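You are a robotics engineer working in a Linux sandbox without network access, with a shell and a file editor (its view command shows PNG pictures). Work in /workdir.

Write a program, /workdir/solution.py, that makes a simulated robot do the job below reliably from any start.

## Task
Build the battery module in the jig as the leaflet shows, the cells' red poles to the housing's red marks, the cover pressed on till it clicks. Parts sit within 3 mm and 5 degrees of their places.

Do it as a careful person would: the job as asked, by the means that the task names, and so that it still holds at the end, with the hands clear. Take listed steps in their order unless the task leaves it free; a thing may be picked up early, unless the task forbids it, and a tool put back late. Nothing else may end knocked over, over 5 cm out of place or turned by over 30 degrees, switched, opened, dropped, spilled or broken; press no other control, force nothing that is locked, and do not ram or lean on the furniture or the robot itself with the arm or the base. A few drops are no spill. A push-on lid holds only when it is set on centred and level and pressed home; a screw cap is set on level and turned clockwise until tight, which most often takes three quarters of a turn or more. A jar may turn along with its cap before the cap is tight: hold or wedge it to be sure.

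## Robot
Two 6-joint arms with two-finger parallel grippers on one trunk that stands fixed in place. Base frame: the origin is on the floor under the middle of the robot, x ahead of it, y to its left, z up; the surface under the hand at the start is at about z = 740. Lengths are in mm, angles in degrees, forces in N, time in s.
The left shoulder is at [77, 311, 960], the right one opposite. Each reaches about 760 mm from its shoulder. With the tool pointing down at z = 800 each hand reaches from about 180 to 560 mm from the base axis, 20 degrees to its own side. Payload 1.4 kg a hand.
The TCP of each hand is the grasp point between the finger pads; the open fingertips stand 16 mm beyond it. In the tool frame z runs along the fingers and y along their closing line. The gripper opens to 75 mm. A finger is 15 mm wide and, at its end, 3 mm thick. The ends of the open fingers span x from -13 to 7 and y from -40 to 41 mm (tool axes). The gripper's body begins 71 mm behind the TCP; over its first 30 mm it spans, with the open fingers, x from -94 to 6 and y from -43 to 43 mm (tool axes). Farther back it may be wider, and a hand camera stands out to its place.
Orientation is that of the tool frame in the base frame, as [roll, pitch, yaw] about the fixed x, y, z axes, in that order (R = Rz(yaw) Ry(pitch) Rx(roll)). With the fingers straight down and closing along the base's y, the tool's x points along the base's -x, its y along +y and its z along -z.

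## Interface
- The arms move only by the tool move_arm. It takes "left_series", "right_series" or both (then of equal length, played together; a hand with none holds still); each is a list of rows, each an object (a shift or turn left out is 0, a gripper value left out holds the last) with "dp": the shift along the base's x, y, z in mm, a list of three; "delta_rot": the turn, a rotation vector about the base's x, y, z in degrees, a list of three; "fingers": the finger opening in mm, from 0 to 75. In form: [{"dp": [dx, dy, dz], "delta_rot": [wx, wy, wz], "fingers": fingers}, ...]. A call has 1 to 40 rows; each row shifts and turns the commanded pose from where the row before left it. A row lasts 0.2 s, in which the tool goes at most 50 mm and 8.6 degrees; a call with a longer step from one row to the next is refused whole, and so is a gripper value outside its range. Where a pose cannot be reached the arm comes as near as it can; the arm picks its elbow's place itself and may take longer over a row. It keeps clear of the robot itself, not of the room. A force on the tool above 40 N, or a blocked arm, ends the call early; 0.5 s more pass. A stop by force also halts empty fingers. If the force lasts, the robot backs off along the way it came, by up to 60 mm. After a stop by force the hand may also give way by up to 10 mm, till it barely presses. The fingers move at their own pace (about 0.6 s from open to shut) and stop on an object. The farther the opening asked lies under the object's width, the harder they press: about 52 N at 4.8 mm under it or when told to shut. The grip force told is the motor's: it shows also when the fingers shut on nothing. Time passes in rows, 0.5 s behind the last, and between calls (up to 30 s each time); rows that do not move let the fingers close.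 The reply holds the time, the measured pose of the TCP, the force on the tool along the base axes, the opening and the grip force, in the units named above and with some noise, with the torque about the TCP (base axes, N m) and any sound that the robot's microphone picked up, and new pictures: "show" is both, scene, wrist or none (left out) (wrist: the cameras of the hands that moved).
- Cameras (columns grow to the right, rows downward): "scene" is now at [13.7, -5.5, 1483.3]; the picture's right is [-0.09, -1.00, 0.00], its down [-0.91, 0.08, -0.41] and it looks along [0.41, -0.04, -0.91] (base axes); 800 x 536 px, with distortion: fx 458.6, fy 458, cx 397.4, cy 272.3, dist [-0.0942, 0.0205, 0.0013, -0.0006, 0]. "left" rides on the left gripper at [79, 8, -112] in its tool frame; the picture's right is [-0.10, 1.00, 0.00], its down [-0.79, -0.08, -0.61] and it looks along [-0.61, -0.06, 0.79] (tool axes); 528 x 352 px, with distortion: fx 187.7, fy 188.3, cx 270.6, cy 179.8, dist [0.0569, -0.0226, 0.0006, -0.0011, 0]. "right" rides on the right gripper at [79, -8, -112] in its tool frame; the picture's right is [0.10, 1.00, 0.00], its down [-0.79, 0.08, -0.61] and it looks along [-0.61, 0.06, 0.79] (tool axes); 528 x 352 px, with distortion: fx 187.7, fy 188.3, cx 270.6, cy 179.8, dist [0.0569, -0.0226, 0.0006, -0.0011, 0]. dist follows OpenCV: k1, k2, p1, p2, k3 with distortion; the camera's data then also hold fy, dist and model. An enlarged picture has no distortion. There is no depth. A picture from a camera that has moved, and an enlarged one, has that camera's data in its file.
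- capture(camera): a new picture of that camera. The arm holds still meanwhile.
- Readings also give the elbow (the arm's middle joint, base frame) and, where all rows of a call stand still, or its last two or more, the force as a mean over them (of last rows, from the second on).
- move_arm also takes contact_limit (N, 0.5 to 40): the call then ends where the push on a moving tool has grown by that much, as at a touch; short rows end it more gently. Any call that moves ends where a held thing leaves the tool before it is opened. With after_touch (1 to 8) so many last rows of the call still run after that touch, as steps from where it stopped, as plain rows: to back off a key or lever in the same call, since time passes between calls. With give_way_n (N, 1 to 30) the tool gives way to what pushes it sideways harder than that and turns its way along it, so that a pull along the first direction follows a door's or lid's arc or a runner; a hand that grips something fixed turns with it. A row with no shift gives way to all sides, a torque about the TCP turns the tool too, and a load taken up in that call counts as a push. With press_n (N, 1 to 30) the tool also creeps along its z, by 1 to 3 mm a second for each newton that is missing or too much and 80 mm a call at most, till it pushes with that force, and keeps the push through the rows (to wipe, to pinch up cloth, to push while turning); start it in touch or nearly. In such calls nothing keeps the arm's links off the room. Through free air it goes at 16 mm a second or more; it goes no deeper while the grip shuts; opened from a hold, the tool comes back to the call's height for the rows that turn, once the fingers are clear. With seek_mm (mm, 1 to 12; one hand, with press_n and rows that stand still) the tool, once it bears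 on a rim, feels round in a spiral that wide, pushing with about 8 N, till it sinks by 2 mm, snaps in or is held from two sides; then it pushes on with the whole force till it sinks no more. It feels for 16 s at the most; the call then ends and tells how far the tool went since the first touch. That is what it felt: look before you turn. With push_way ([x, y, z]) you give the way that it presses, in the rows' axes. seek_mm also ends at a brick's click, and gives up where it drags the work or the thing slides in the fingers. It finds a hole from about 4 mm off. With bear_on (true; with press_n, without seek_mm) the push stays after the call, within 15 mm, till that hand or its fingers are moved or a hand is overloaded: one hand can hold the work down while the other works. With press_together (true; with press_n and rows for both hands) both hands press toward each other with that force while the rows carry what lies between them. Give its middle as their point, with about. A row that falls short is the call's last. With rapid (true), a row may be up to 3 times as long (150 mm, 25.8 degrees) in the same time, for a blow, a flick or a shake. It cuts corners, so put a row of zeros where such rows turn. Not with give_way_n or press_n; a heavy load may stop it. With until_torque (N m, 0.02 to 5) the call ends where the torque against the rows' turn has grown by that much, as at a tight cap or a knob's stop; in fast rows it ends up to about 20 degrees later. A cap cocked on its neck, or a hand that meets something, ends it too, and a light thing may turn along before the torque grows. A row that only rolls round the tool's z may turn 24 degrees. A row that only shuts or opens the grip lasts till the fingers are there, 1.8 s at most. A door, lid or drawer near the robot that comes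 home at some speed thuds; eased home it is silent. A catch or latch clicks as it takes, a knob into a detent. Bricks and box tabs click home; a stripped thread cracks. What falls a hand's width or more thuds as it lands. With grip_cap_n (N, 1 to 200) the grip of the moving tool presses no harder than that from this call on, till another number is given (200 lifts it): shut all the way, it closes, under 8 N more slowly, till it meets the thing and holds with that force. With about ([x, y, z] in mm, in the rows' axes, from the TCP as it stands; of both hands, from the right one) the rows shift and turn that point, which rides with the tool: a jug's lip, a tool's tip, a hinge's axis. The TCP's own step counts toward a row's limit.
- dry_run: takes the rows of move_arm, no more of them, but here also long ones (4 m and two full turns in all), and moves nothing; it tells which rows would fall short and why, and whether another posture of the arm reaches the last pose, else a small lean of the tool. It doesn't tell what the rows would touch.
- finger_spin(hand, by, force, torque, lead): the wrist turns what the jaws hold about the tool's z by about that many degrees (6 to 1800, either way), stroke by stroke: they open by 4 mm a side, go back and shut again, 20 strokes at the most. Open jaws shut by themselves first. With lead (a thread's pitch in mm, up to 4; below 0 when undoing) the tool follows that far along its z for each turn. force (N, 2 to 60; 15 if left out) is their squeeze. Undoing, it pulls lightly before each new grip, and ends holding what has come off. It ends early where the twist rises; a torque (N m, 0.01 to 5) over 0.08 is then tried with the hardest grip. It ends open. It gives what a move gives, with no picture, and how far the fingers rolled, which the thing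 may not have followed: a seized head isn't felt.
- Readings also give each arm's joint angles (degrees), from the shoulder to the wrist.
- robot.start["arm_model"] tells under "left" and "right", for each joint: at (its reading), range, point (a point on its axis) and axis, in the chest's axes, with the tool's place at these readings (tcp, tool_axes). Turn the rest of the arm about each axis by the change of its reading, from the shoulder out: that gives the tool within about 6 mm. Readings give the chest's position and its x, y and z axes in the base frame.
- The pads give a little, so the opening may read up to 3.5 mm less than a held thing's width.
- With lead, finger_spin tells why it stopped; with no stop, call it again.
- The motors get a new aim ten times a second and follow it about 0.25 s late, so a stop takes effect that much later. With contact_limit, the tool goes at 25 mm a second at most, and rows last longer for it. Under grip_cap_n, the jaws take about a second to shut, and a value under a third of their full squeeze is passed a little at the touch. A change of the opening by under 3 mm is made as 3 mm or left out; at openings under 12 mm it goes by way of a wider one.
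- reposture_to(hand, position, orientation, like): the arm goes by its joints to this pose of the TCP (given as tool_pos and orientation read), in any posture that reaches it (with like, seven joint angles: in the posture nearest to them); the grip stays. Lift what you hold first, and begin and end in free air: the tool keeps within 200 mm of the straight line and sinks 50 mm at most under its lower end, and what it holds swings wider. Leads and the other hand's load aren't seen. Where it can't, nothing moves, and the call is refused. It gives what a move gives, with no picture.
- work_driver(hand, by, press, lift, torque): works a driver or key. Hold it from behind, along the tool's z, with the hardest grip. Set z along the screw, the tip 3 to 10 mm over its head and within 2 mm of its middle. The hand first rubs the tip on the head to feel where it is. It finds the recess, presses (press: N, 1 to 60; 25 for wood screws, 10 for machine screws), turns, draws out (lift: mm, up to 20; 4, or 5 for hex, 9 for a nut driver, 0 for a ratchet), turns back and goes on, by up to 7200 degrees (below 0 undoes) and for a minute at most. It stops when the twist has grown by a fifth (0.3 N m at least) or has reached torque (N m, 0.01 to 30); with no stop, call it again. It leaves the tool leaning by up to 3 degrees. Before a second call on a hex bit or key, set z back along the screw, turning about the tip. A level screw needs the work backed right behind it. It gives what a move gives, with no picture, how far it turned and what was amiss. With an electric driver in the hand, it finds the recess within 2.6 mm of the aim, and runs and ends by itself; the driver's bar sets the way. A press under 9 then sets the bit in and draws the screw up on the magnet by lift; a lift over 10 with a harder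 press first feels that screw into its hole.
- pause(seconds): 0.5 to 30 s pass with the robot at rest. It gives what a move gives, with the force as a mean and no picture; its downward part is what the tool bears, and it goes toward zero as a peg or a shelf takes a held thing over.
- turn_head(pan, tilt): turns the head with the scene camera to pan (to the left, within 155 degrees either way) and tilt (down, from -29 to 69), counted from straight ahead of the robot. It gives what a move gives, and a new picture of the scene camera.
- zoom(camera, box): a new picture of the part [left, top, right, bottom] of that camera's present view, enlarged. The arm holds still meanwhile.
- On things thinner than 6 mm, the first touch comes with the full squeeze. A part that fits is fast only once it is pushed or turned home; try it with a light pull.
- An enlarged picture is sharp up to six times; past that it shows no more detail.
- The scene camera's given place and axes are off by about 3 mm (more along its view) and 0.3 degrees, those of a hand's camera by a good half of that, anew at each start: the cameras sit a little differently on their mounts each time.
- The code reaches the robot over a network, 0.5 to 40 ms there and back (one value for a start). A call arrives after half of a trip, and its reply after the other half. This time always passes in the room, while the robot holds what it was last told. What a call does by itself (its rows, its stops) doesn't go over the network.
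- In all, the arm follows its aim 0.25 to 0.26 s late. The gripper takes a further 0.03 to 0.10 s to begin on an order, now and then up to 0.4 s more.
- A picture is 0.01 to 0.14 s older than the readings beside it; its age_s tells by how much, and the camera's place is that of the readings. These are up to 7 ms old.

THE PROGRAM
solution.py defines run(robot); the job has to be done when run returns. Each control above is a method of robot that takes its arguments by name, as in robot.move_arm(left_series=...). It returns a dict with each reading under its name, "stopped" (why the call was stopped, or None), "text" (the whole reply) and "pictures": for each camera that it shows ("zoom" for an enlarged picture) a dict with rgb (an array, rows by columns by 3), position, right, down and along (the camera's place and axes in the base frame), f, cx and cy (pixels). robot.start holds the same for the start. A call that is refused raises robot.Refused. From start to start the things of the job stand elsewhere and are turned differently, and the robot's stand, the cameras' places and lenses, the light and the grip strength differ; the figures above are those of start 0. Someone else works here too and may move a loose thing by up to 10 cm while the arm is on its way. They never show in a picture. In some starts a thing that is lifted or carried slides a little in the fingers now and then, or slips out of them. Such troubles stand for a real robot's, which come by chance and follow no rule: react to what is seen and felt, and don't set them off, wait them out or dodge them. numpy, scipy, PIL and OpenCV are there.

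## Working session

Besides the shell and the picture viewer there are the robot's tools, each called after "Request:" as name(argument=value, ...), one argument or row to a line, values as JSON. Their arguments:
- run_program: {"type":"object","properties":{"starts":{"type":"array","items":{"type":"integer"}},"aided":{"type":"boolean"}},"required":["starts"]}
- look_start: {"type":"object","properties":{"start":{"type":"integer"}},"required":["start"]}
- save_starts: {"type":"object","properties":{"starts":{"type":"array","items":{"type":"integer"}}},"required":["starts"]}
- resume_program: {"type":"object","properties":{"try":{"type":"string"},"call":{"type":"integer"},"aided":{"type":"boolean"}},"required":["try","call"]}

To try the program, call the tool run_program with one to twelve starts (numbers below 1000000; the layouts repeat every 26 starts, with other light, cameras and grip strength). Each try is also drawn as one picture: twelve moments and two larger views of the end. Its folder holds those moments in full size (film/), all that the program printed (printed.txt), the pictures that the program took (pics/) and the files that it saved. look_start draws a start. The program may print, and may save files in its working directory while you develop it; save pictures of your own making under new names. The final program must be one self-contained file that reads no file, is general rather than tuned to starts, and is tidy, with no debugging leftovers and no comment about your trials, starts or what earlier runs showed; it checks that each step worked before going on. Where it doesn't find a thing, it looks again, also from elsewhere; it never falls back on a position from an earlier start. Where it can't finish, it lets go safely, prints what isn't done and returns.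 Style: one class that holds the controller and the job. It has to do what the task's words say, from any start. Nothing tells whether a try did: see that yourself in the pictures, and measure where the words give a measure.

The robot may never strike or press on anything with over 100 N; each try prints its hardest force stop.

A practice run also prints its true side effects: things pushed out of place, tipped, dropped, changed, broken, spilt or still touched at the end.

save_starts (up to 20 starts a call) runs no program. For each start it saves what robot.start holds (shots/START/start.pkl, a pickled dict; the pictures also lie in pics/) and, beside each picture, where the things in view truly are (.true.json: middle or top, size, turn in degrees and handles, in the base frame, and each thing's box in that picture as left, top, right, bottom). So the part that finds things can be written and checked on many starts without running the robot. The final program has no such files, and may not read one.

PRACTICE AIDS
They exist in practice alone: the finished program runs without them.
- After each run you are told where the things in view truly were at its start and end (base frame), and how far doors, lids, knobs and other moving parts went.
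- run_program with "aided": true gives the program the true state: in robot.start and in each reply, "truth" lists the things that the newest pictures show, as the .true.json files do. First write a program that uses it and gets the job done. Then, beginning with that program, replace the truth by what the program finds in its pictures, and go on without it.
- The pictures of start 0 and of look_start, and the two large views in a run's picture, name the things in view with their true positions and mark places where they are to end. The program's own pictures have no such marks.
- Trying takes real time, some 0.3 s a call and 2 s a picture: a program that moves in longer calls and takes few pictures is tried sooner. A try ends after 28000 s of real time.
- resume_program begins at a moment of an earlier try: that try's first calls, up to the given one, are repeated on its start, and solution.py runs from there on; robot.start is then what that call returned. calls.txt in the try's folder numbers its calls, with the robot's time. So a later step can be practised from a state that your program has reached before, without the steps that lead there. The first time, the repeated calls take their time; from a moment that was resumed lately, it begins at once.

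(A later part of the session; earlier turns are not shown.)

```bash
cd /workdir && cat src/c_vision.py
```

```text
# ------------------------------------------------------------------ fitting models to pictures

def view_of(picture, camera):
    """An enlarged (undistorted) picture together with the body that stands for its camera."""
    rgb = cv2.GaussianBlur(picture["rgb"].astype(np.float32), (0, 0), 0.8)
    mat = widened(~widened(~colour_mask(rgb, "green"), 3), 25) | (camera.name == "scene")
    return Record(rgb=rgb, mat=mat, camera=camera, f=picture["f"],
                  centre=np.array([picture["cx"], picture["cy"]]) - 0.5, size=np.array(rgb.shape[1::-1]), slopes={})


def camera_pose(picture):
    pose = np.eye(4)
    axes = np.array([picture["right"], picture["down"], picture["along"]], float).T
    pose[:3, :3] = Rotation.from_matrix(axes).as_matrix()
    pose[:3, 3] = picture["position"]
    return pose


def to_camera(view, body):
    return inverse(world(view.camera)) @ world(body)


def project(view, points):
    return view.f * points[..., :2] / np.maximum(points[..., 2:], 1.0) + view.centre


def rays_through(view, pixels):
    return np.c_[(pixels - view.centre) / view.f, np.ones(len(pixels))]


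def hit_solid(part, origin, rays):
    """Where rays enter a solid (inf where they miss it), and the surface's normal there."""
    slope = rays @ part.planes[:, :3].T + 1e-12
    crossing = -(part.planes[:, :3] @ origin + part.planes[:, 3]) / slope
    entries = np.where(slope < 0, crossing, -np.inf)
    enter, leave = entries.max(1), np.where(slope > 0, crossing, np.inf).min(1)
    normal = part.planes[entries.argmax(1), :3]
    for x, y, radius in part.holes:
        start, flat = origin[:2] - (x, y), rays[:, :2]
        a, b = (flat ** 2).sum(1) + 1e-12, flat @ start
        root = np.sqrt(np.maximum(b * b - a * (start @ start - radius ** 2), 0))
        inside = np.abs(enter * a + b) < root
        enter = np.where(inside, (root - b) / a, enter)
        normal[inside] = -UP
    return np.where((enter < leave) & (enter > 0), enter, np.inf), normal


def render(view, scene, pixels):
    """The depth and the colour that the models give at these pixels; nan where it isn't known."""
    rays = rays_through(view, pixels)
    camera = world(view.camera)
    depth = np.full(len(rays), np.inf)
    on_mat = (unit(rays) @ camera[2, :3] < -0.2) & view.mat.T[tuple(np.clip(pixels, 0, view.size - 1).astype(int).T)]
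    colour = np.where(on_mat[:, None], MAT, np.nan)
    u, v = pixels.T.copy()
    for body in scene:
        pose = to_camera(view, body)
        corners = project(view, apply(pose, body.model.points))
        low = np.minimum.reduceat(corners, body.model.first)
        high = np.maximum.reduceat(corners, body.model.first)
        origin, upward = inverse(pose)[:3, 3], world(body)[2, :3]
        for k in np.flatnonzero((high > 0).all(1) & (low < view.size).all(1)):
            near = np.flatnonzero((u > low[k, 0]) & (u < high[k, 0]) & (v > low[k, 1]) & (v < high[k, 1]))
            if len(near):
                part = body.model.solids[k]
                distance, normal = hit_solid(part, origin, rays[near] @ pose[:3, :3])
                front = distance < depth[near]
                depth[near[front]] = distance[front]
                colour[near[front]] = np.outer(np.maximum(0.68 + 0.32 * normal[front] @ upward, 0.55), part.colour)
    return depth, colour


def edge_points(view, body, spacing):
    """Points spaced along those edges of a body that are outlines or clear creases in this view."""
    model, pose = body.model, to_camera(view, body)
    ends = model.points[model.edges]
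    facing = np.einsum("nij,nj->ni", model.sides, inverse(pose)[:3, 3] - ends[:, 0]) > 0
    sharp = (model.sides[:, 0] * model.sides[:, 1]).sum(1) < 0.35
    pixels = project(view, apply(pose, ends))
    shown = (pixels.max(1) > 0).all(1) & (pixels.min(1) < view.size).all(1)
    chosen = np.flatnonzero(shown & ((facing.sum(1) == 1) | (facing.all(1) & sharp)))
    length = np.minimum(np.linalg.norm(pixels[chosen, 1] - pixels[chosen, 0], axis=1), 1500)
    reach = np.r_[0, np.cumsum(np.minimum(length, np.sqrt(60 * length)))]
    marks = np.arange(spacing / 2, reach[-1], spacing)
    index = np.searchsorted(reach, marks) - 1
    share = 0.06 + 0.88 * (marks - reach[index]) / (reach[index + 1] - reach[index])
    edge = chosen[index]
    along = ends[edge, 1] - ends[edge, 0]
    return ends[edge, 0] + share[:, None] * along, unit(along), edge


def sample_edges(view, bodies, scene, spacing=5.0):
    """The edge points of these bodies that ought to show, each with the colour step expected across it."""
    found = [edge_points(view, body, spacing) for body in bodies]
    local, along, edge = (np.concatenate(column) for column in zip(*found))
    owner = np.repeat(np.arange(len(bodies)), [len(f[0]) for f in found])
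    points = place_samples(view, bodies, owner, local)
    pixel = project(view, points)
    tangent = unit(project(view, place_samples(view, bodies, owner, local + 0.1 * along)) - pixel)
    normal = tangent[:, ::-1] * (1, -1)
    keep = np.flatnonzero((pixel > 4).all(1) & (pixel < view.size - 5).all(1) & (points[:, 2] > 20))
    probes = pixel[keep, None] + np.array([-2.0, -0.2, 0.2, 2.0])[:, None] * normal[keep, None]
    depth, colour = render(view, scene, probes.reshape(-1, 2))
    depth, colour = depth.reshape(-1, 4), colour.reshape(-1, 4, 3)
    own, wide = colour[:, 2] - colour[:, 1], colour[:, 3] - colour[:, 0]
    contrast = np.linalg.norm(wide, axis=1)
    good = ((depth[:, 1:3].max(1) > points[keep, 2] - 0.4) & (contrast > 14)
            & (np.linalg.norm(own - wide, axis=1) < 0.45 * contrast))
    keep = keep[good]
    _, group, count = np.unique(owner[keep] * 100000 + edge[keep], return_inverse=True, return_counts=True)
    noise = np.hypot(0.35, 0.1 * view.f / points[keep, 2])
    return Record(view=view, bodies=bodies, owner=owner[keep], local=local[keep], edge=edge[keep], pixel=pixel[keep],
                  normal=normal[keep], step=wide[good], noise=noise,
                  weight=np.minimum(1, 4 / count[group]) * np.minimum(1, contrast[good] / 60))


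def place_samples(view, bodies, owner, local):
    poses = np.array([to_camera(view, body) for body in bodies])[owner]
    return np.einsum("nij,nj->ni", poses[:, :3, :3], local) + poses[:, :3, 3]


def match_edges(samples, reach):
    """Looks across each edge point for the three likeliest colour steps; sets their offsets in pixels."""
    samples.offsets = np.full((len(samples.pixel), 3), np.inf)
    if not len(samples.pixel):
        return
    steps = np.arange(-int(reach) - 2, int(reach) + 3)
    line = samples.pixel[:, None] + steps[:, None] * samples.normal[:, None]
    aside = samples.normal[:, None, ::-1] * (1, -1)
    profile = np.mean([cv2.remap(samples.view.rgb, (line + k * aside).astype(np.float32), None, cv2.INTER_LINEAR,
                                 borderMode=cv2.BORDER_REPLICATE) for k in (-1.2, 0, 1.2)], axis=0)
    slope = (profile[:, 2:] - profile[:, :-2]) / 2
    rise = np.einsum("nkc,nc->nk", slope, unit(samples.step))
    before, here, after = rise[:, :-2], rise[:, 1:-1], rise[:, 2:]
    least = np.maximum(1.5, 0.04 * np.linalg.norm(samples.step, axis=1))[:, None]
    peak = (here > before) & (here >= after) & (here > least) & (here > 0.7 * np.linalg.norm(slope[:, 1:-1], axis=2))
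    strength = np.where(peak, here, 0)
    peak &= strength > 0.45 * strength.max(1, keepdims=True)
    offset = steps[2:-2] + 0.5 * (after - before) / np.maximum(2 * here - before - after, 1e-6)
    samples.offsets = np.take_along_axis(np.where(peak, offset, np.inf), np.argsort(-strength, axis=1)[:, :3], 1)


def colour_slopes(view, scale, margin):
    """The directions in which the colour changes, in the picture made smaller by scale, with a blank margin."""
    if (scale, margin) not in view.slopes:
        small = cv2.resize(view.rgb, None, fx=1 / scale, fy=1 / scale, interpolation=cv2.INTER_AREA)
        small = cv2.GaussianBlur(small, (0, 0), 0.7)
        slope = np.concatenate([np.gradient(small, axis=1), np.gradient(small, axis=0)], axis=2)
        slope /= np.sqrt((slope ** 2).sum(2, keepdims=True) + 64)
        view.slopes[scale, margin] = np.pad(slope, ((margin, margin), (margin, margin), (0, 0)))
    return view.slopes[scale, margin]


def best_shift(samples, reach, turns=(0,)):
    """Slides and turns all edge points over the picture; gives the best score and where they then lie."""
    if len(samples.pixel) < 10:
        return 0.0, samples.pixel
    extent = np.ptp(samples.pixel, axis=0).max()
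    scale = max(1, round(min(reach / 12, extent / 45)))
    span = int(reach / scale) + 1
    margin = span + 30
    slope = colour_slopes(samples.view, scale, margin)
    some = slice(None, None, len(samples.pixel) // 300 + 1)
    weight = np.minimum(1, np.linalg.norm(samples.step[some], axis=1) / 60)
    middle, best = samples.pixel.mean(0), (0.0, samples.pixel)
    for turn in turns:
        spin = at(yaw=turn)[:2, :2].T
        pixel = (samples.pixel - middle) @ spin + middle
        wanted = (samples.normal[some] @ spin)[:, :, None] * unit(samples.step[some])[:, None]
        corner = np.round((pixel[some] + 0.5) / scale - 0.5).astype(int) + margin - span
        corner = np.clip(corner, 0, np.array(slope.shape[1::-1]) - 2 * span - 1)
        score = np.zeros((2 * span + 1, 2 * span + 1), np.float32)
        for (u, v), want, share in zip(corner, wanted.reshape(-1, 6).astype(np.float32), weight / weight.sum()):
            score += share * np.maximum(slope[v:v + 2 * span + 1, u:u + 2 * span + 1] @ want, 0) ** 3
        if score.max() > best[0]:
            v, u = np.unravel_index(score.argmax(), score.shape)
            best = (float(score.max()), pixel + (np.array([u, v]) - span) * scale)
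    return best


def misfit(samples):
    """Each edge point in the camera's frame, and how far off the nearest matched step lies, in pixels."""
    points = place_samples(samples.view, samples.bodies, samples.owner, samples.local)
    gaps = samples.offsets - ((project(samples.view, points) - samples.pixel) * samples.normal).sum(1)[:, None]
    return points, np.clip(gaps[np.arange(len(gaps)), np.abs(gaps).argmin(1)], -1e4, 1e4)


def sensitivity(samples, points, bodies):
    """How the edge points move across their edges when each body is shifted or turned in its own frame."""
    view = samples.view
    pull = np.c_[samples.normal, -(samples.normal * points[:, :2]).sum(1) / points[:, 2]] * view.f / points[:, 2:]
    columns = []
    for body in bodies:
        sign = np.array([int(rides_on(b, body)) - int(rides_on(view.camera, body)) for b in samples.bodies])
        pose = to_camera(view, body)
        way = pull @ pose[:3, :3] * sign[samples.owner, None]
        columns += [way, np.radians(np.cross(apply(inverse(pose), points), way))]
    return np.hstack(columns)


def loose(body, shift, turn, mean=None):
    """Marks a body's pose as unknown: it lies about this far from mean (1 value, or 3 along the parent's axes)."""
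    spread = np.r_[np.broadcast_to(shift, 3), np.broadcast_to(turn, 3)]
    scaled = np.kron(np.eye(2), body.pose[:3, :3]) / spread[:, None]
    return Record(body=body, mean=body.pose.copy() if mean is None else mean, firmness=scaled.T @ scaled)


def adjust(sample_sets, unknowns, slacks):
    """Robust Gauss-Newton steps on the unknown poses; a slack is the misfit in pixels still taken in."""
    for slack in slacks:
        matrix, vector = np.zeros((6 * len(unknowns),) * 2), np.zeros(6 * len(unknowns))
        for k, unknown in enumerate(unknowns):
            own = slice(6 * k, 6 * k + 6)
            matrix[own, own] = unknown.firmness
            vector[own] = unknown.firmness @ twist_of(inverse(unknown.body.pose) @ unknown.mean)
        for samples in sample_sets:
            points, gap = misfit(samples)
            rows = sensitivity(samples, points, [u.body for u in unknowns])
            noise = np.hypot(samples.noise, slack / 3)
            weight = samples.weight * np.maximum(0, 1 - (gap / (3.5 * noise)) ** 2) ** 2 / noise ** 2
            matrix += rows.T @ (rows * weight[:, None])
            vector += rows.T @ (gap * weight)
        covariance = np.linalg.inv(matrix)
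        for k, (unknown, step) in enumerate(zip(unknowns, (covariance @ vector).reshape(-1, 6))):
            unknown.body.pose = unknown.body.pose @ pose_of(step[:3], step[3:])
            unknown.covariance = covariance[6 * k:6 * k + 6, 6 * k:6 * k + 6]


def snap(view, bodies, scene, unknowns, reach, turns=(0,)):
    """Coarse fit: moves the unknown poses so that the bodies lie where they match the picture best."""
    samples = sample_edges(view, bodies, scene)
    score, pixel = best_shift(samples, reach, turns)
    samples.offsets = ((pixel - samples.pixel) * samples.normal).sum(1)[:, None]
    samples.weight = samples.weight * (reach / 3) ** 2
    adjust([samples], unknowns, [3 * reach] * 3)
    return score


def refine(views, bodies, scene, unknowns, reaches=(12, 6, 3)):
    """Fine fit. Sets on each body how many of its edge points ought to show and the share that were found."""
    for reach in reaches:
        sample_sets = [sample_edges(view, bodies, scene) for view in views]
        for samples in sample_sets:
            match_edges(samples, reach)
        adjust(sample_sets, unknowns, reach * np.array([1.2, 0.8, 0.5, 0.35]))
    owner = np.concatenate([s.owner for s in sample_sets])
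    clear = np.concatenate([np.linalg.norm(s.step, axis=1) > 45 for s in sample_sets])
    found = np.concatenate([np.abs(misfit(s)[1]) < 2.5 * s.noise for s in sample_sets])
    for k, body in enumerate(bodies):
        body.shown = int((clear & (owner == k)).sum())
        body.support = (found & clear & (owner == k)).sum() / max(body.shown, 1)
    return sample_sets


def refit(views, bodies, scene, unknowns, reach):
    """A fine fit that also tries whether the last body, with the last unknown, has moved by up to reach pixels."""
    part, start = bodies[-1], [unknown.body.pose for unknown in unknowns]
    outcomes = []
    for search in (False, True):
        for unknown, pose in zip(unknowns, start):
            unknown.body.pose = pose
        if search:
            snap(views[0], [part], scene, unknowns[-1:], reach, (-4, 0, 4))
        refine(views, bodies, scene, unknowns, (12, 6, 4))
        outcomes.append((part.support - 0.08 * search, [unknown.body.pose for unknown in unknowns]))
        if part.support > 0.78:
            break
    for unknown, pose in zip(unknowns, max(outcomes, key=lambda outcome: outcome[0])[1]):
        unknown.body.pose = pose
    refine(views, bodies, scene, unknowns, (3,))


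# ------------------------------------------------------------------ finding things on the bench

def colour_mask(rgb, name):
    """Where a picture, scaled so that the mat is as bright as its model, has this kind of colour."""
    r, g, b = np.moveaxis(rgb, -1, 0)
    neutral = (r > 0.72 * g - 4) & (r < 1.35 * g + 4) & (b > 0.6 * g) & (b < 1.35 * g + 4)
    return {"blue": (b > 1.5 * r + 10) & (b > 1.15 * g),
            "green": (g > 1.3 * r + 10) & (g > 1.1 * b),
            "red": (r > 1.5 * g + 10) & (r > 1.5 * b),
            "yellow": (r > 0.75 * g) & (g > 0.7 * r) & (g > 1.8 * b + 20),
            "pale": neutral & (g > 110),
            "slate": neutral & (g > 50) & (g < 115),
            "black": neutral & (g < 55)}[name]


def widened(mask, width):
    return cv2.dilate(mask.astype(np.uint8), np.ones((int(width) | 1,) * 2, np.uint8)) > 0


def seeds(view, scene, colour, size):
    """Pixels amid patches of a colour, about size pixels wide, that the known bodies don't account for."""
    rgb = view.rgb[::2, ::2]
    green = ~widened(~colour_mask(rgb, "green"), 3)
    if not green.any():
        return []
    mat = cv2.fillConvexPoly(np.zeros(green.shape, np.uint8), cv2.convexHull(np.argwhere(green)[:, ::-1]), 1)
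    mask = colour_mask(rgb * MAT[1] / np.median(rgb[green][:, 1]), colour) & ~widened(mat == 0, 5)
    if colour in ("pale", "slate", "black"):
        mask &= ~widened(~widened(green, 0.07 * view.f), 0.07 * view.f)
    depth, expected = render(view, scene, 2.0 * np.c_[columns, rows])
    known, hidden = np.zeros_like(mask), np.zeros_like(mask)
    known[rows, columns] = colour_mask(expected, colour)
    hidden[rows, columns] = np.isfinite(depth) & np.isnan(expected[:, 0])
    mask &= ~widened(known, 3) & ~widened(hidden, 21)
    density = cv2.GaussianBlur(mask.astype(np.float32), (0, 0), size / 6)
    found = []
    while density.max() > 0.2 and len(found) < 16:
        row, column = np.unravel_index(density.argmax(), density.shape)
        found.append((2.0 * column, 2.0 * row))
        cv2.circle(density, (int(column), int(row)), int(0.4 * size) + 2, 0, -1)
    return found


def middle_of(body):
    points = body.model.points
    return apply(world(body), (points.min(0) + points.max(0)) / 2)


def corners_of(body):
    return apply(world(body), body.model.points)


def floor_under(point, fixtures):
    """The height of the bench, or of the low fixture, under a point."""
    top, height = BENCH_Z + 18, BENCH_Z
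    for body in fixtures:
        origin = apply(inverse(body.pose), (*point[:2], top))
        height = max(height, *(top - hit_solid(part, origin, -UP[None])[0][0] for part in body.model.solids))
    return height


def set_down(body, eye, height):
    """Slides a body along the line of sight from eye till it rests at this height."""
    sight = middle_of(body) - eye
    body.pose = at(*sight * (height - corners_of(body)[:, 2].min()) / sight[2]) @ body.pose


def settle(body, eye, fixtures):
    """Slides a body along the line of sight from eye onto the first surface that would bear it."""
    for height in BENCH_Z + np.array([15, 8, 0]):
        set_down(body, eye, height)
        if floor_under(middle_of(body), fixtures) > height - 2:
            return


def fit_at_seed(view, name, pixel, colour, reach, turns, scene, fixtures):
    """The best fit of a thing near a pixel, starting from each of the given orientations."""
    camera = world(view.camera)
    eye, spot = camera[:3, 3], apply(camera, 500 * rays_through(view, np.array([pixel]))[0])
    tries = []
    for turn in turns:
        body = body_of(name, MODELS[name], turn)
        body.pose = at(*spot - middle_of(body)) @ body.pose
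        set_down(body, eye, BENCH_Z + 16 * bool(fixtures))
        tries.append((best_shift(sample_edges(view, [body], scene + [body], 3.0), reach)[0], body))
    best = [body for _, body in sorted(tries, key=lambda t: -t[0])[:4]]
    round_seed = np.array(pixel) + list(product(range(-8, 9, 2), repeat=2))
    for body in best:
        body.score = snap(view, [body], scene + [body], [loose(body, (50, 50, 0.1), (0.1, 0.1, 5))], reach)
        for reaches in ((8, 5), (3, 2)):
            settle(body, eye, fixtures)
            refine([view], [body], scene + [body], [loose(body, (9, 9, 0.1), (0.1, 0.1, 15))], reaches)
        pixels = project(view, apply(inverse(camera), corners_of(body)))
        in_view = ((pixels > 0) & (pixels < view.size)).all(1).mean()
        body.score = in_view * body.support * best_shift(sample_edges(view, [body], scene + [body], 3.0), 1)[0]
        body.score *= colour_mask(render(view, [body], round_seed)[1], colour).any()
    return max(best, key=lambda body: body.score)
```

```bash
cd /workdir && cat src/d_arm.py src/e_plan.py dev/hook.py; cat m.sh l.sh; cat dev/lib.py dev/ed.py
```

```text
# ---------------------------------------------------------------------------- the arms' geometry

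SHOULDER = np.array([60.0, -300.0, 960.0])  # of the right arm; the left arm is its mirror image
SHOULDER_OUT, UPPER_ARM, FOREARM, WRIST = 20.0, 264.0, 252.24, 74.0
WRIST_TO_TOOL = np.array([44.2, 0.0, 166.2])
FINGER_TIP = 15.0


def mirrored(side, pose):
    flip = np.diag([1.0, -1.0, 1.0, 1.0])
    return pose if side == "right" else flip @ pose @ flip


def joints_of(side, pose):
    """The joint angles that put the tool at a pose; the elbow's is zero when the arm is stretched."""
    pose = mirrored(side, pose)
    x, z = pose[:3, 0], pose[:3, 2]
    wrist = apply(pose, -WRIST_TO_TOOL) - SHOULDER
    out = unit(wrist * (1, 1, 0))
    pitch = np.arctan2(z @ out, z[2]) % (2 * np.pi)
    far, high = wrist @ out - SHOULDER_OUT - WRIST * np.sin(pitch), wrist[2] - WRIST * np.cos(pitch)
    elbow = np.arccos(np.clip((far ** 2 + high ** 2 - UPPER_ARM ** 2 - FOREARM ** 2) / (2 * UPPER_ARM * FOREARM), -1, 1))
    shoulder = np.arctan2(far, high) - np.arctan2(FOREARM * np.sin(elbow), UPPER_ARM + FOREARM * np.cos(elbow))
    unrolled = out * np.cos(pitch) - UP * np.sin(pitch)
    return np.degrees([np.arctan2(out[1], out[0]), shoulder, elbow, pitch - shoulder - elbow,
                       np.arcsin(z @ np.cross(UP, out)), np.arctan2(np.cross(unrolled, x) @ z, unrolled @ x)])


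def tool_at(side, joints):
    swing, shoulder, elbow, bend, aside, roll = joints
    pose = at(*SHOULDER, swing) @ at(x=SHOULDER_OUT)
    for angle, length in ((shoulder, UPPER_ARM), (elbow, FOREARM), (bend, WRIST)):
        pose = pose @ pose_of(turn=(0, angle, 0)) @ at(z=length)
    return mirrored(side, pose @ pose_of(turn=(-aside, 0, 0)) @ at(yaw=roll) @ at(*WRIST_TO_TOOL))


def joint_margin(joints):
    """How far the joints are from the ends of the ranges in which the arm moves well."""
    low, high = np.array([-70, -60, 16, -71, -80, -113]), np.array([85, 100, 145, 99, 80, 113])
    return min((joints - low).min(), (high - joints).min())


def likeness(a, b, width):
    return np.exp(-0.5 * ((a[..., None, :] - b) ** 2).sum(-1) / width ** 2)


def joint_errors(arm, joints):
    """How far the true joint angles lie from these readings, going by what the pictures have shown so far."""
    if not arm.sightings:
        return np.zeros(6)
    postures, errors = (np.array(column) for column in zip(*arm.sightings))
    basis = likeness(np.array([joints, postures[-1]]), postures, 120)
    smooth, latest = basis @ arm.weights
    return smooth + likeness(joints, postures[-1:], 30) * (errors[-1] - latest)


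def note_sighting(arm):
    """Records where the tool was seen to be at the present readings."""
    joints = joints_of(arm.side, arm.read)
    others = [s for s in arm.sightings if np.linalg.norm(s[0] - joints) > 6]
    arm.sightings = others + [(joints, joints_of(arm.side, arm.tool.pose) - joints)]
    postures, errors = (np.array(column) for column in zip(*arm.sightings))
    arm.weights = np.linalg.solve(likeness(postures, postures, 120) + 0.02 * np.eye(len(postures)), errors)


def true_pose(arm):
    joints = joints_of(arm.side, arm.read)
    return tool_at(arm.side, joints + joint_errors(arm, joints))


def joints_for(arm, pose):
    """The joint readings at which the tool truly has this pose."""
    true = joints_of(arm.side, pose)
    joints = true
    for _ in range(3):
        joints = true - joint_errors(arm, joints)
    return joints


def reach_margin(arm, pose):
    return min(joint_margin(joints_for(arm, pose)), joints_of(arm.side, pose)[2] - 14)


def leaned(side, pose, angle):
    """The tool turned about its fingertips so that it points farther away from the shoulder."""
    out = unit((pose[:3, 3] - mirrored(side, at(*SHOULDER))[:3, 3]) * (1, 1, 0))
    return moved(pose @ at(z=FINGER_TIP), np.r_[0, 0, 0, angle * np.cross(out, UP)]) @ at(z=-FINGER_TIP)


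def within_reach(arm, pose):
    """The pose, leaned as little as the arm needs to reach it."""
    best = (-np.inf, pose)
    for angle in sorted(range(-30, 62, 2), key=abs):
        option = leaned(arm.side, pose, angle)
        margin = reach_margin(arm, option)
        if margin >= 0:
            return option
        if margin > best[0]:
            best = (margin, option)
    return best[1]


def line(start, end, pace):
    """Evenly spaced poses from start, which is left out, to end, at most pace mm or 7 degrees apart."""
    step = difference(end, start)
    count = int(max(np.linalg.norm(step[:3]) / pace, np.linalg.norm(step[3:]) / 7)) + 1
    return [moved(start, step * (k + 1) / count) for k in range(count)]


def raised(pose, height):
    return at(z=height) @ pose


def surface_points(name, spacing=5.0):
    """Points along all edges of a model."""
    ends = MODELS[name].points[MODELS[name].edges]
    return np.vstack([np.linspace(a, b, int(np.linalg.norm(b - a) / spacing) + 2) for a, b in ends])


FINGER_POINTS, PALM_POINTS = surface_points("finger +"), surface_points("palm", 15.0)


def hand_points(pose, opening):
    finger = FINGER_POINTS + (0, opening / 2, 0)
    return apply(pose, np.vstack([finger, finger * (1, -1, 1), PALM_POINTS]))


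def clearance(points, bodies, enough=15.0):
    """About how far these points keep from the bench and from the bodies, up to enough."""
    gap = min(enough, points[:, 2].min() - BENCH_Z)
    for body in bodies:
        local, corners = apply(inverse(world(body)), points), body.model.points
        local = local[((local > corners.min(0) - gap) & (local < corners.max(0) + gap)).all(1)]
        if len(local):
            gap = min(gap, *((local @ part.planes[:, :3].T + part.planes[:, 3]).max(1).min()
                             for part in body.model.solids))
    return gap
# ------------------------------------------------------------------------------ the leaflet's steps

def grip_of(side, tips, yaw, tilt, width):
    """A way to hold a part: the hand, the tool's pose in the part's frame, and the width between the fingers."""
    return Record(side=side, pose=tool_pose(tips, yaw, tilt) @ at(z=-FINGER_TIP), width=width)


def kind_of(count, colour, patch, period=360, spare=16, ferry=()):
    """A kind of thing: how many there are, the colour and the size of the patch by which it is spotted,
    the turn after which it looks the same, how much wider the fingers open round it, and grips to shift it with."""
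    return Record(count=count, colour=colour, patch=patch, period=period, spare=spare, ferry=ferry)


SIDES = ("left", "right")
KINDS = {
    "full jig": kind_of(1, "yellow", 25),
    "cell": kind_of(4, "blue", 40, spare=20, ferry=[
        grip_of(side, (0, 0, 53), yaw, tilt, 54 if yaw % 180 else 22)
        for side in SIDES for yaw in (0, 180, 90, -90) for tilt in (10, 25, 40)]),
    "tray": kind_of(1, "slate", 180, 180),
    "full rack": kind_of(1, "pale", 100, 180),
    "cover": kind_of(1, "pale", 80, spare=22),
    "frame": kind_of(1, "pale", 60, 180, spare=14),
    "red pillar": kind_of(1, "red", 18, 15),
    "black pillar": kind_of(1, "black", 18, 15),
    "bar": kind_of(3, "red", 20, 180),
    "board": kind_of(1, "pale", 18),
    "separator": kind_of(3, "pale", 30, 180),
}


def step_of(label, name, place, grips, gate, on=(), entry=((0, 0, 25),), release=10, slack=1.0, drop=0, leeway=0):
    """A part's place in the jig's frame, and how it gets there. The close fit begins gate mm above the place.
    It fits onto the parts of the steps named in on. Entry lists way points, counted from the gate.
    The fingers let go by opening release mm wider than the part, and slack is how well it must be lined up."""
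    return Record(label=label, name=name, place=place, grips=grips, gate=gate, on=on, entry=entry,
                  release=release, slack=slack, drop=drop, leeway=leeway)


def cell_step(number, grip_y, tilt):
    y, turn = CELL_YS[number - 1], 0 if number % 2 else 180
    off_wall = -4 * np.sign(y) * (abs(y) > PITCH)
    grip = grip_of("right", apply(at(yaw=turn), (0, grip_y, 57)), 90 + turn, tilt, 54)
    return step_of(f"cell {number}", "cell", at(0, y, 4, turn), [grip], 40,
                   entry=((-75, off_wall, 14), (0, off_wall, 14)))


def cells(*numbers):
    return [f"cell {number}" for number in numbers]


STEPS = [cell_step(1, 1.5, 36), cell_step(4, 5, 10), cell_step(2, 2.5, 26), cell_step(3, 2, 20)]
STEPS += [step_of(f"separator {k}", "separator", at(0, (2 - k) * PITCH, 16), [grip_of("left", (0, 0, 45), 0, 42, 3.6)],
                  60, cells(k, k + 1), release=5, slack=0.9, drop=22) for k in (1, 2, 3)]
STEPS += [step_of("frame", "frame", at(z=76), [grip_of("right", (-26.5, 0, 5), 90, 15, 3)], 26, cells(1, 2, 3, 4)),
          step_of("board", "board", at(z=79), [grip_of("right", (2, 16, 6), 0, 32, 22)], 8, ["frame"], ((0, 0, 35),))]
STEPS += [step_of(f"bar {k}", "bar", at(x, (2 - k) * PITCH, 79), [grip_of("right", (2, 0, 9), 0, 30, 11)],
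                  10, cells(k, k + 1), ((0, 0, 35),), release=3) for k, x in ((1, POLE_X), (3, POLE_X), (2, -POLE_X))]
STEPS += [step_of(name, name, at(-POLE_X, CELL_YS[k - 1], 79), [grip_of("right", (0, 2, 18), 90, tilt, 13.6)],
                  10, cells(k), ((0, 0, 35),)) for name, k, tilt in (("red pillar", 1, 36), ("black pillar", 4, 10))]
STEPS += [step_of("cover", "cover", at(z=44), [grip_of("right", (7, 0, 67), 0, tilt, 46) for tilt in range(35, 71, 5)],
                  68, leeway=6)]


# ======================================================================== DEV HOOKS
import pickle, time, os, traceback, sys
np.set_printoptions(precision=1,suppress=True,linewidth=220)
_refine=refine; _N=[0]; _ON=[True]
def _draw(s):
    im=np.clip(s.view.rgb,0,255); im=(255*(im/255)**.75).astype(np.uint8)
    p,g=misfit(s); px=project(s.view,p)
    for (u,v),ok in zip(px,np.abs(g)<2.5*s.noise): cv2.circle(im,(int(u*16),int(v*16)),14,(0,255,255) if ok else (255,0,255),-1,cv2.LINE_AA,4)
    if s.view.camera.name!='scene': im=im[::-1,::-1]
    else: im=im[:,130:670]
    return cv2.resize(im,(int(im.shape[1]*354/im.shape[0]),354),interpolation=cv2.INTER_AREA)
class _P(pickle.Pickler):
    def persistent_id(s,o):
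        if type(o) is Record:
            for k,m in MODELS.items():
                if o is m: return k
class _U(pickle.Unpickler):
    def persistent_load(s,k): return MODELS[k]
def refine(views,bodies,scene,unknowns,reaches=(12,6,3)):
    S=_refine(views,bodies,scene,unknowns,reaches)
    who=sys._getframe(1).f_code.co_name
    if reaches[-1]<=3 and who not in('fit_at_seed',):
        _N[0]+=1; os.makedirs('v',exist_ok=True)
        im=np.ascontiguousarray(np.hstack([_draw(s) for s in S])); cv2.putText(im,str(_N[0]),(3,15),0,.5,(255,255,0))
        cv2.imwrite('v/%d.jpg'%_N[0],im[...,::-1])
        if KEEP:
            vs=[Record(**{**vars(v),'rgb':cv2.imencode('.jpg',v.rgb.round().astype(np.uint8),[1,96,cv2.IMWRITE_JPEG_SAMPLING_FACTOR,cv2.IMWRITE_JPEG_SAMPLING_FACTOR_444])[1],'slopes':{}}) for v in views]
            _P(open('v/%d.pkl'%_N[0],'wb')).dump((vs,bodies,scene,unknowns))
        log('      #%d'%_N[0],who.replace('refit','look'),' '.join('%s:%.2f/%d'%(b.name[:4]+('*' if b.parent and b.parent.name=='tool' else ''),b.support,b.shown) for b in bodies if b.shown>15 or (b.parent and b.parent.name=='tool')),'|',*['%s%s'%(u.body.name[:4],difference(u.body.pose,u.mean)) for u in unknowns if u.body.name!='scene' and (u.body.name in('tool','housing') or u is unknowns[-1]) and np.abs(difference(u.body.pose,u.mean)).max()>.5])
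    return S
_print=print; _LOG=[]
def log(*a):
    with open('log.txt','a') as f: _print(*a,file=f)
def print(*a):
    log(*a)
    if not str(a[0]).startswith(' '): _print(*a)
class _R:
    def __init__(s,r,n): s.r=r; s.n=n; s.start=r.start; s.Refused=r.Refused
    def __getattr__(s,k):
        def f(**kw):
            s.n+=1; r=getattr(s.r,k)(**kw)
            if k=='move_arm':
                h='left' if 'left_series' in kw else 'right'
                extra=[l for l in r['text'].split('\n') if l and not l.startswith(('left_','right_','left joints','right joints','clock','chest','head'))]
                log('     c%d'%s.n,sys._getframe(3).f_code.co_name,sys._getframe(4).f_code.co_name,h[0],len(kw[h+'_series']),np.array(r[h+'_tool_pos']),'F',np.array(r[h+'_ft_force']),'w',r[h+'_width'],r[h+'_grip_force'],r['stopped'] or '',*extra)
            return r
        return f
class Dev(ModuleBuilder):
    def __init__(s,robot):
        if RESUME: s.robot=robot; s.reply=robot.start
        else: super().__init__(robot)
    def send(s,arm,aims,fingers=None,**o):
        try: super().send(arm,aims,fingers,**o)
        finally:
            with open('moves.pkl','ab') as f: pickle.dump(dict(n=s.robot.n,side=arm.side,aims=aims,read=arm.read,F=s.reply[arm.side+'_ft_force'],T=s.reply[arm.side+'_torque'],q=s.reply[arm.side+'_joint angles'],who=[sys._getframe(k).f_code.co_name for k in (1,2,3)],clock=s.reply['clock']),f)
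    def survey(s):
        if RESUME:
            import base64,io,zlib
            d=_U(io.BytesIO(zlib.decompress(base64.b64decode(RESUME)))).load(); s.robot.n=d.pop('n'); vars(s).update(d)
        else: super().survey()
        for b in s.things: log('  ',b.name,twist_of(b.pose))
    def do_step(s,step):
        if step.label in s.placed: return True
        if step.label==UNTIL: raise KeyboardInterrupt
        a=s.arms['right']; p=a.parked; s.send(a,[a.aim]); a.parked=p
        d={k:v for k,v in vars(s).items() if k not in('robot','reply')}; d['n']=s.robot.n
        d['lenses']={k:{**v,'rgb':np.zeros(v['rgb'].shape[:2]+(0,))} for k,v in s.lenses.items()}
        _P(open('state_%s.pkl'%step.label.replace(' ',''),'wb')).dump(d)
        log('==',step.label,'call',s.robot.n,'t',int(time.time()-_T0))
        return super().do_step(step)
_T0=time.time()
def run(robot):
    d=Dev(_R(robot,0))
    try: d.build()
    except KeyboardInterrupt: d.park(*d.arms.values())
    except Exception: print(traceback.format_exc()[-900:])
    log('real',time.time()-_T0)
#!/bin/bash
# m.sh RUN from to : compact log
W=${W:-260} ./l.sh "$1" "$2" "$3" "^ +c[0-9]${4:+|$4}" | sed -E 's/(full|tray):[0-9.]+\/[0-9]+ //g; s/ look//; s/0\.([0-9][0-9])\//\1\//g; s/ strain \[([^ ]+ [^ ]+ [^ ]+).*/ s \1/'
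#!/bin/bash
# l.sh RUN 'from' 'to' [grep -v pattern]
d=$(python -c "import sys;sys.path.insert(0,'/workdir/dev');from sheet import rundir;print(rundir('$1'))")
sed -n "/== $2/,/== ${3:-zzz}/p" $d/log.txt | grep -Ev "${4:-^\$}" | sed -E 's/ +/ /g; s/\[ /[/g; s/\. /  /g; s/ +/ /g; s/ follow//' | cut -c1-${W:-200}
import sys,pickle,json,os,time,glob
sys.path.insert(0,'/workdir/dev'); sys.path.insert(0,'/workdir')
for f in sorted(glob.glob('/workdir/src/[a-e]_*.py')): exec(compile(open(f).read(),f,'exec'))
from sheet import load,rundir
from tile import tile
np.set_printoptions(precision=2,suppress=True,linewidth=200)
def draw(s,scale=1):
    im=cv2.resize(np.clip(s.view.rgb,0,255).astype(np.uint8),None,fx=scale,fy=scale,interpolation=cv2.INTER_CUBIC)
    p,g=misfit(s); px=(project(s.view,p)+.5)*scale-.5
    for (u,v),ok in zip(px,np.abs(g)<2.5*s.noise): cv2.circle(im,(int(u*16),int(v*16)),16,(0,255,255) if ok else (255,0,255),-1,cv2.LINE_AA,4)
    return im
def redraw(v,b,sc,scale=1):
    s=sample_edges(v,b,sc); match_edges(s,3); return draw(s,scale)
def pic(run,n):
    f=glob.glob(rundir(run)+'/pics/%03d_*.png'%n)[0]; j=json.load(open(f[:-3]+'json')); j=j.get('camera',j) if isinstance(j.get('camera'),dict) else j
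    return dict(j,rgb=cv2.imread(f)[...,::-1])
def hview(run,n):
    p=pic(run,n); return view_of(p,body_of('scene',None,camera_pose(p)))
class _U(pickle.Unpickler):
    def persistent_load(s,k): return MODELS[k]
def fit(run,n):
    vs,b,sc,u=_U(open(rundir(run)+'/v/%d.pkl'%n,'rb')).load()
    for v in vs: v.rgb=cv2.imdecode(v.rgb,1).astype(np.float32)
    for v in vs: v.mat=widened(~widened(~colour_mask(v.rgb, "green"), 3), 25) | (v.camera.name == "scene")
    return vs,b,sc,u
def state(run,l): return _U(open(rundir(run)+'/state_%s.pkl'%l,'rb')).load()
def sub(f,*pairs):
    import glob
    f=glob.glob('/workdir/src/'+f+'_*.py')[0] if len(f)==1 else f
    s=open(f).read()
    for a,b in zip(pairs[::2],pairs[1::2]):
        assert a in s,a
        s=s.replace(a,b)
    open(f,'w').write(s)
def between(f,a,b,new):
    import glob
    f=glob.glob('/workdir/src/'+f+'_*.py')[0] if len(f)==1 else f
    s=open(f).read(); i=s.index(a); j=s.index(b,i+1) if b else len(s)
    open(f,'w').write(s[:i]+new+s[j:])
```

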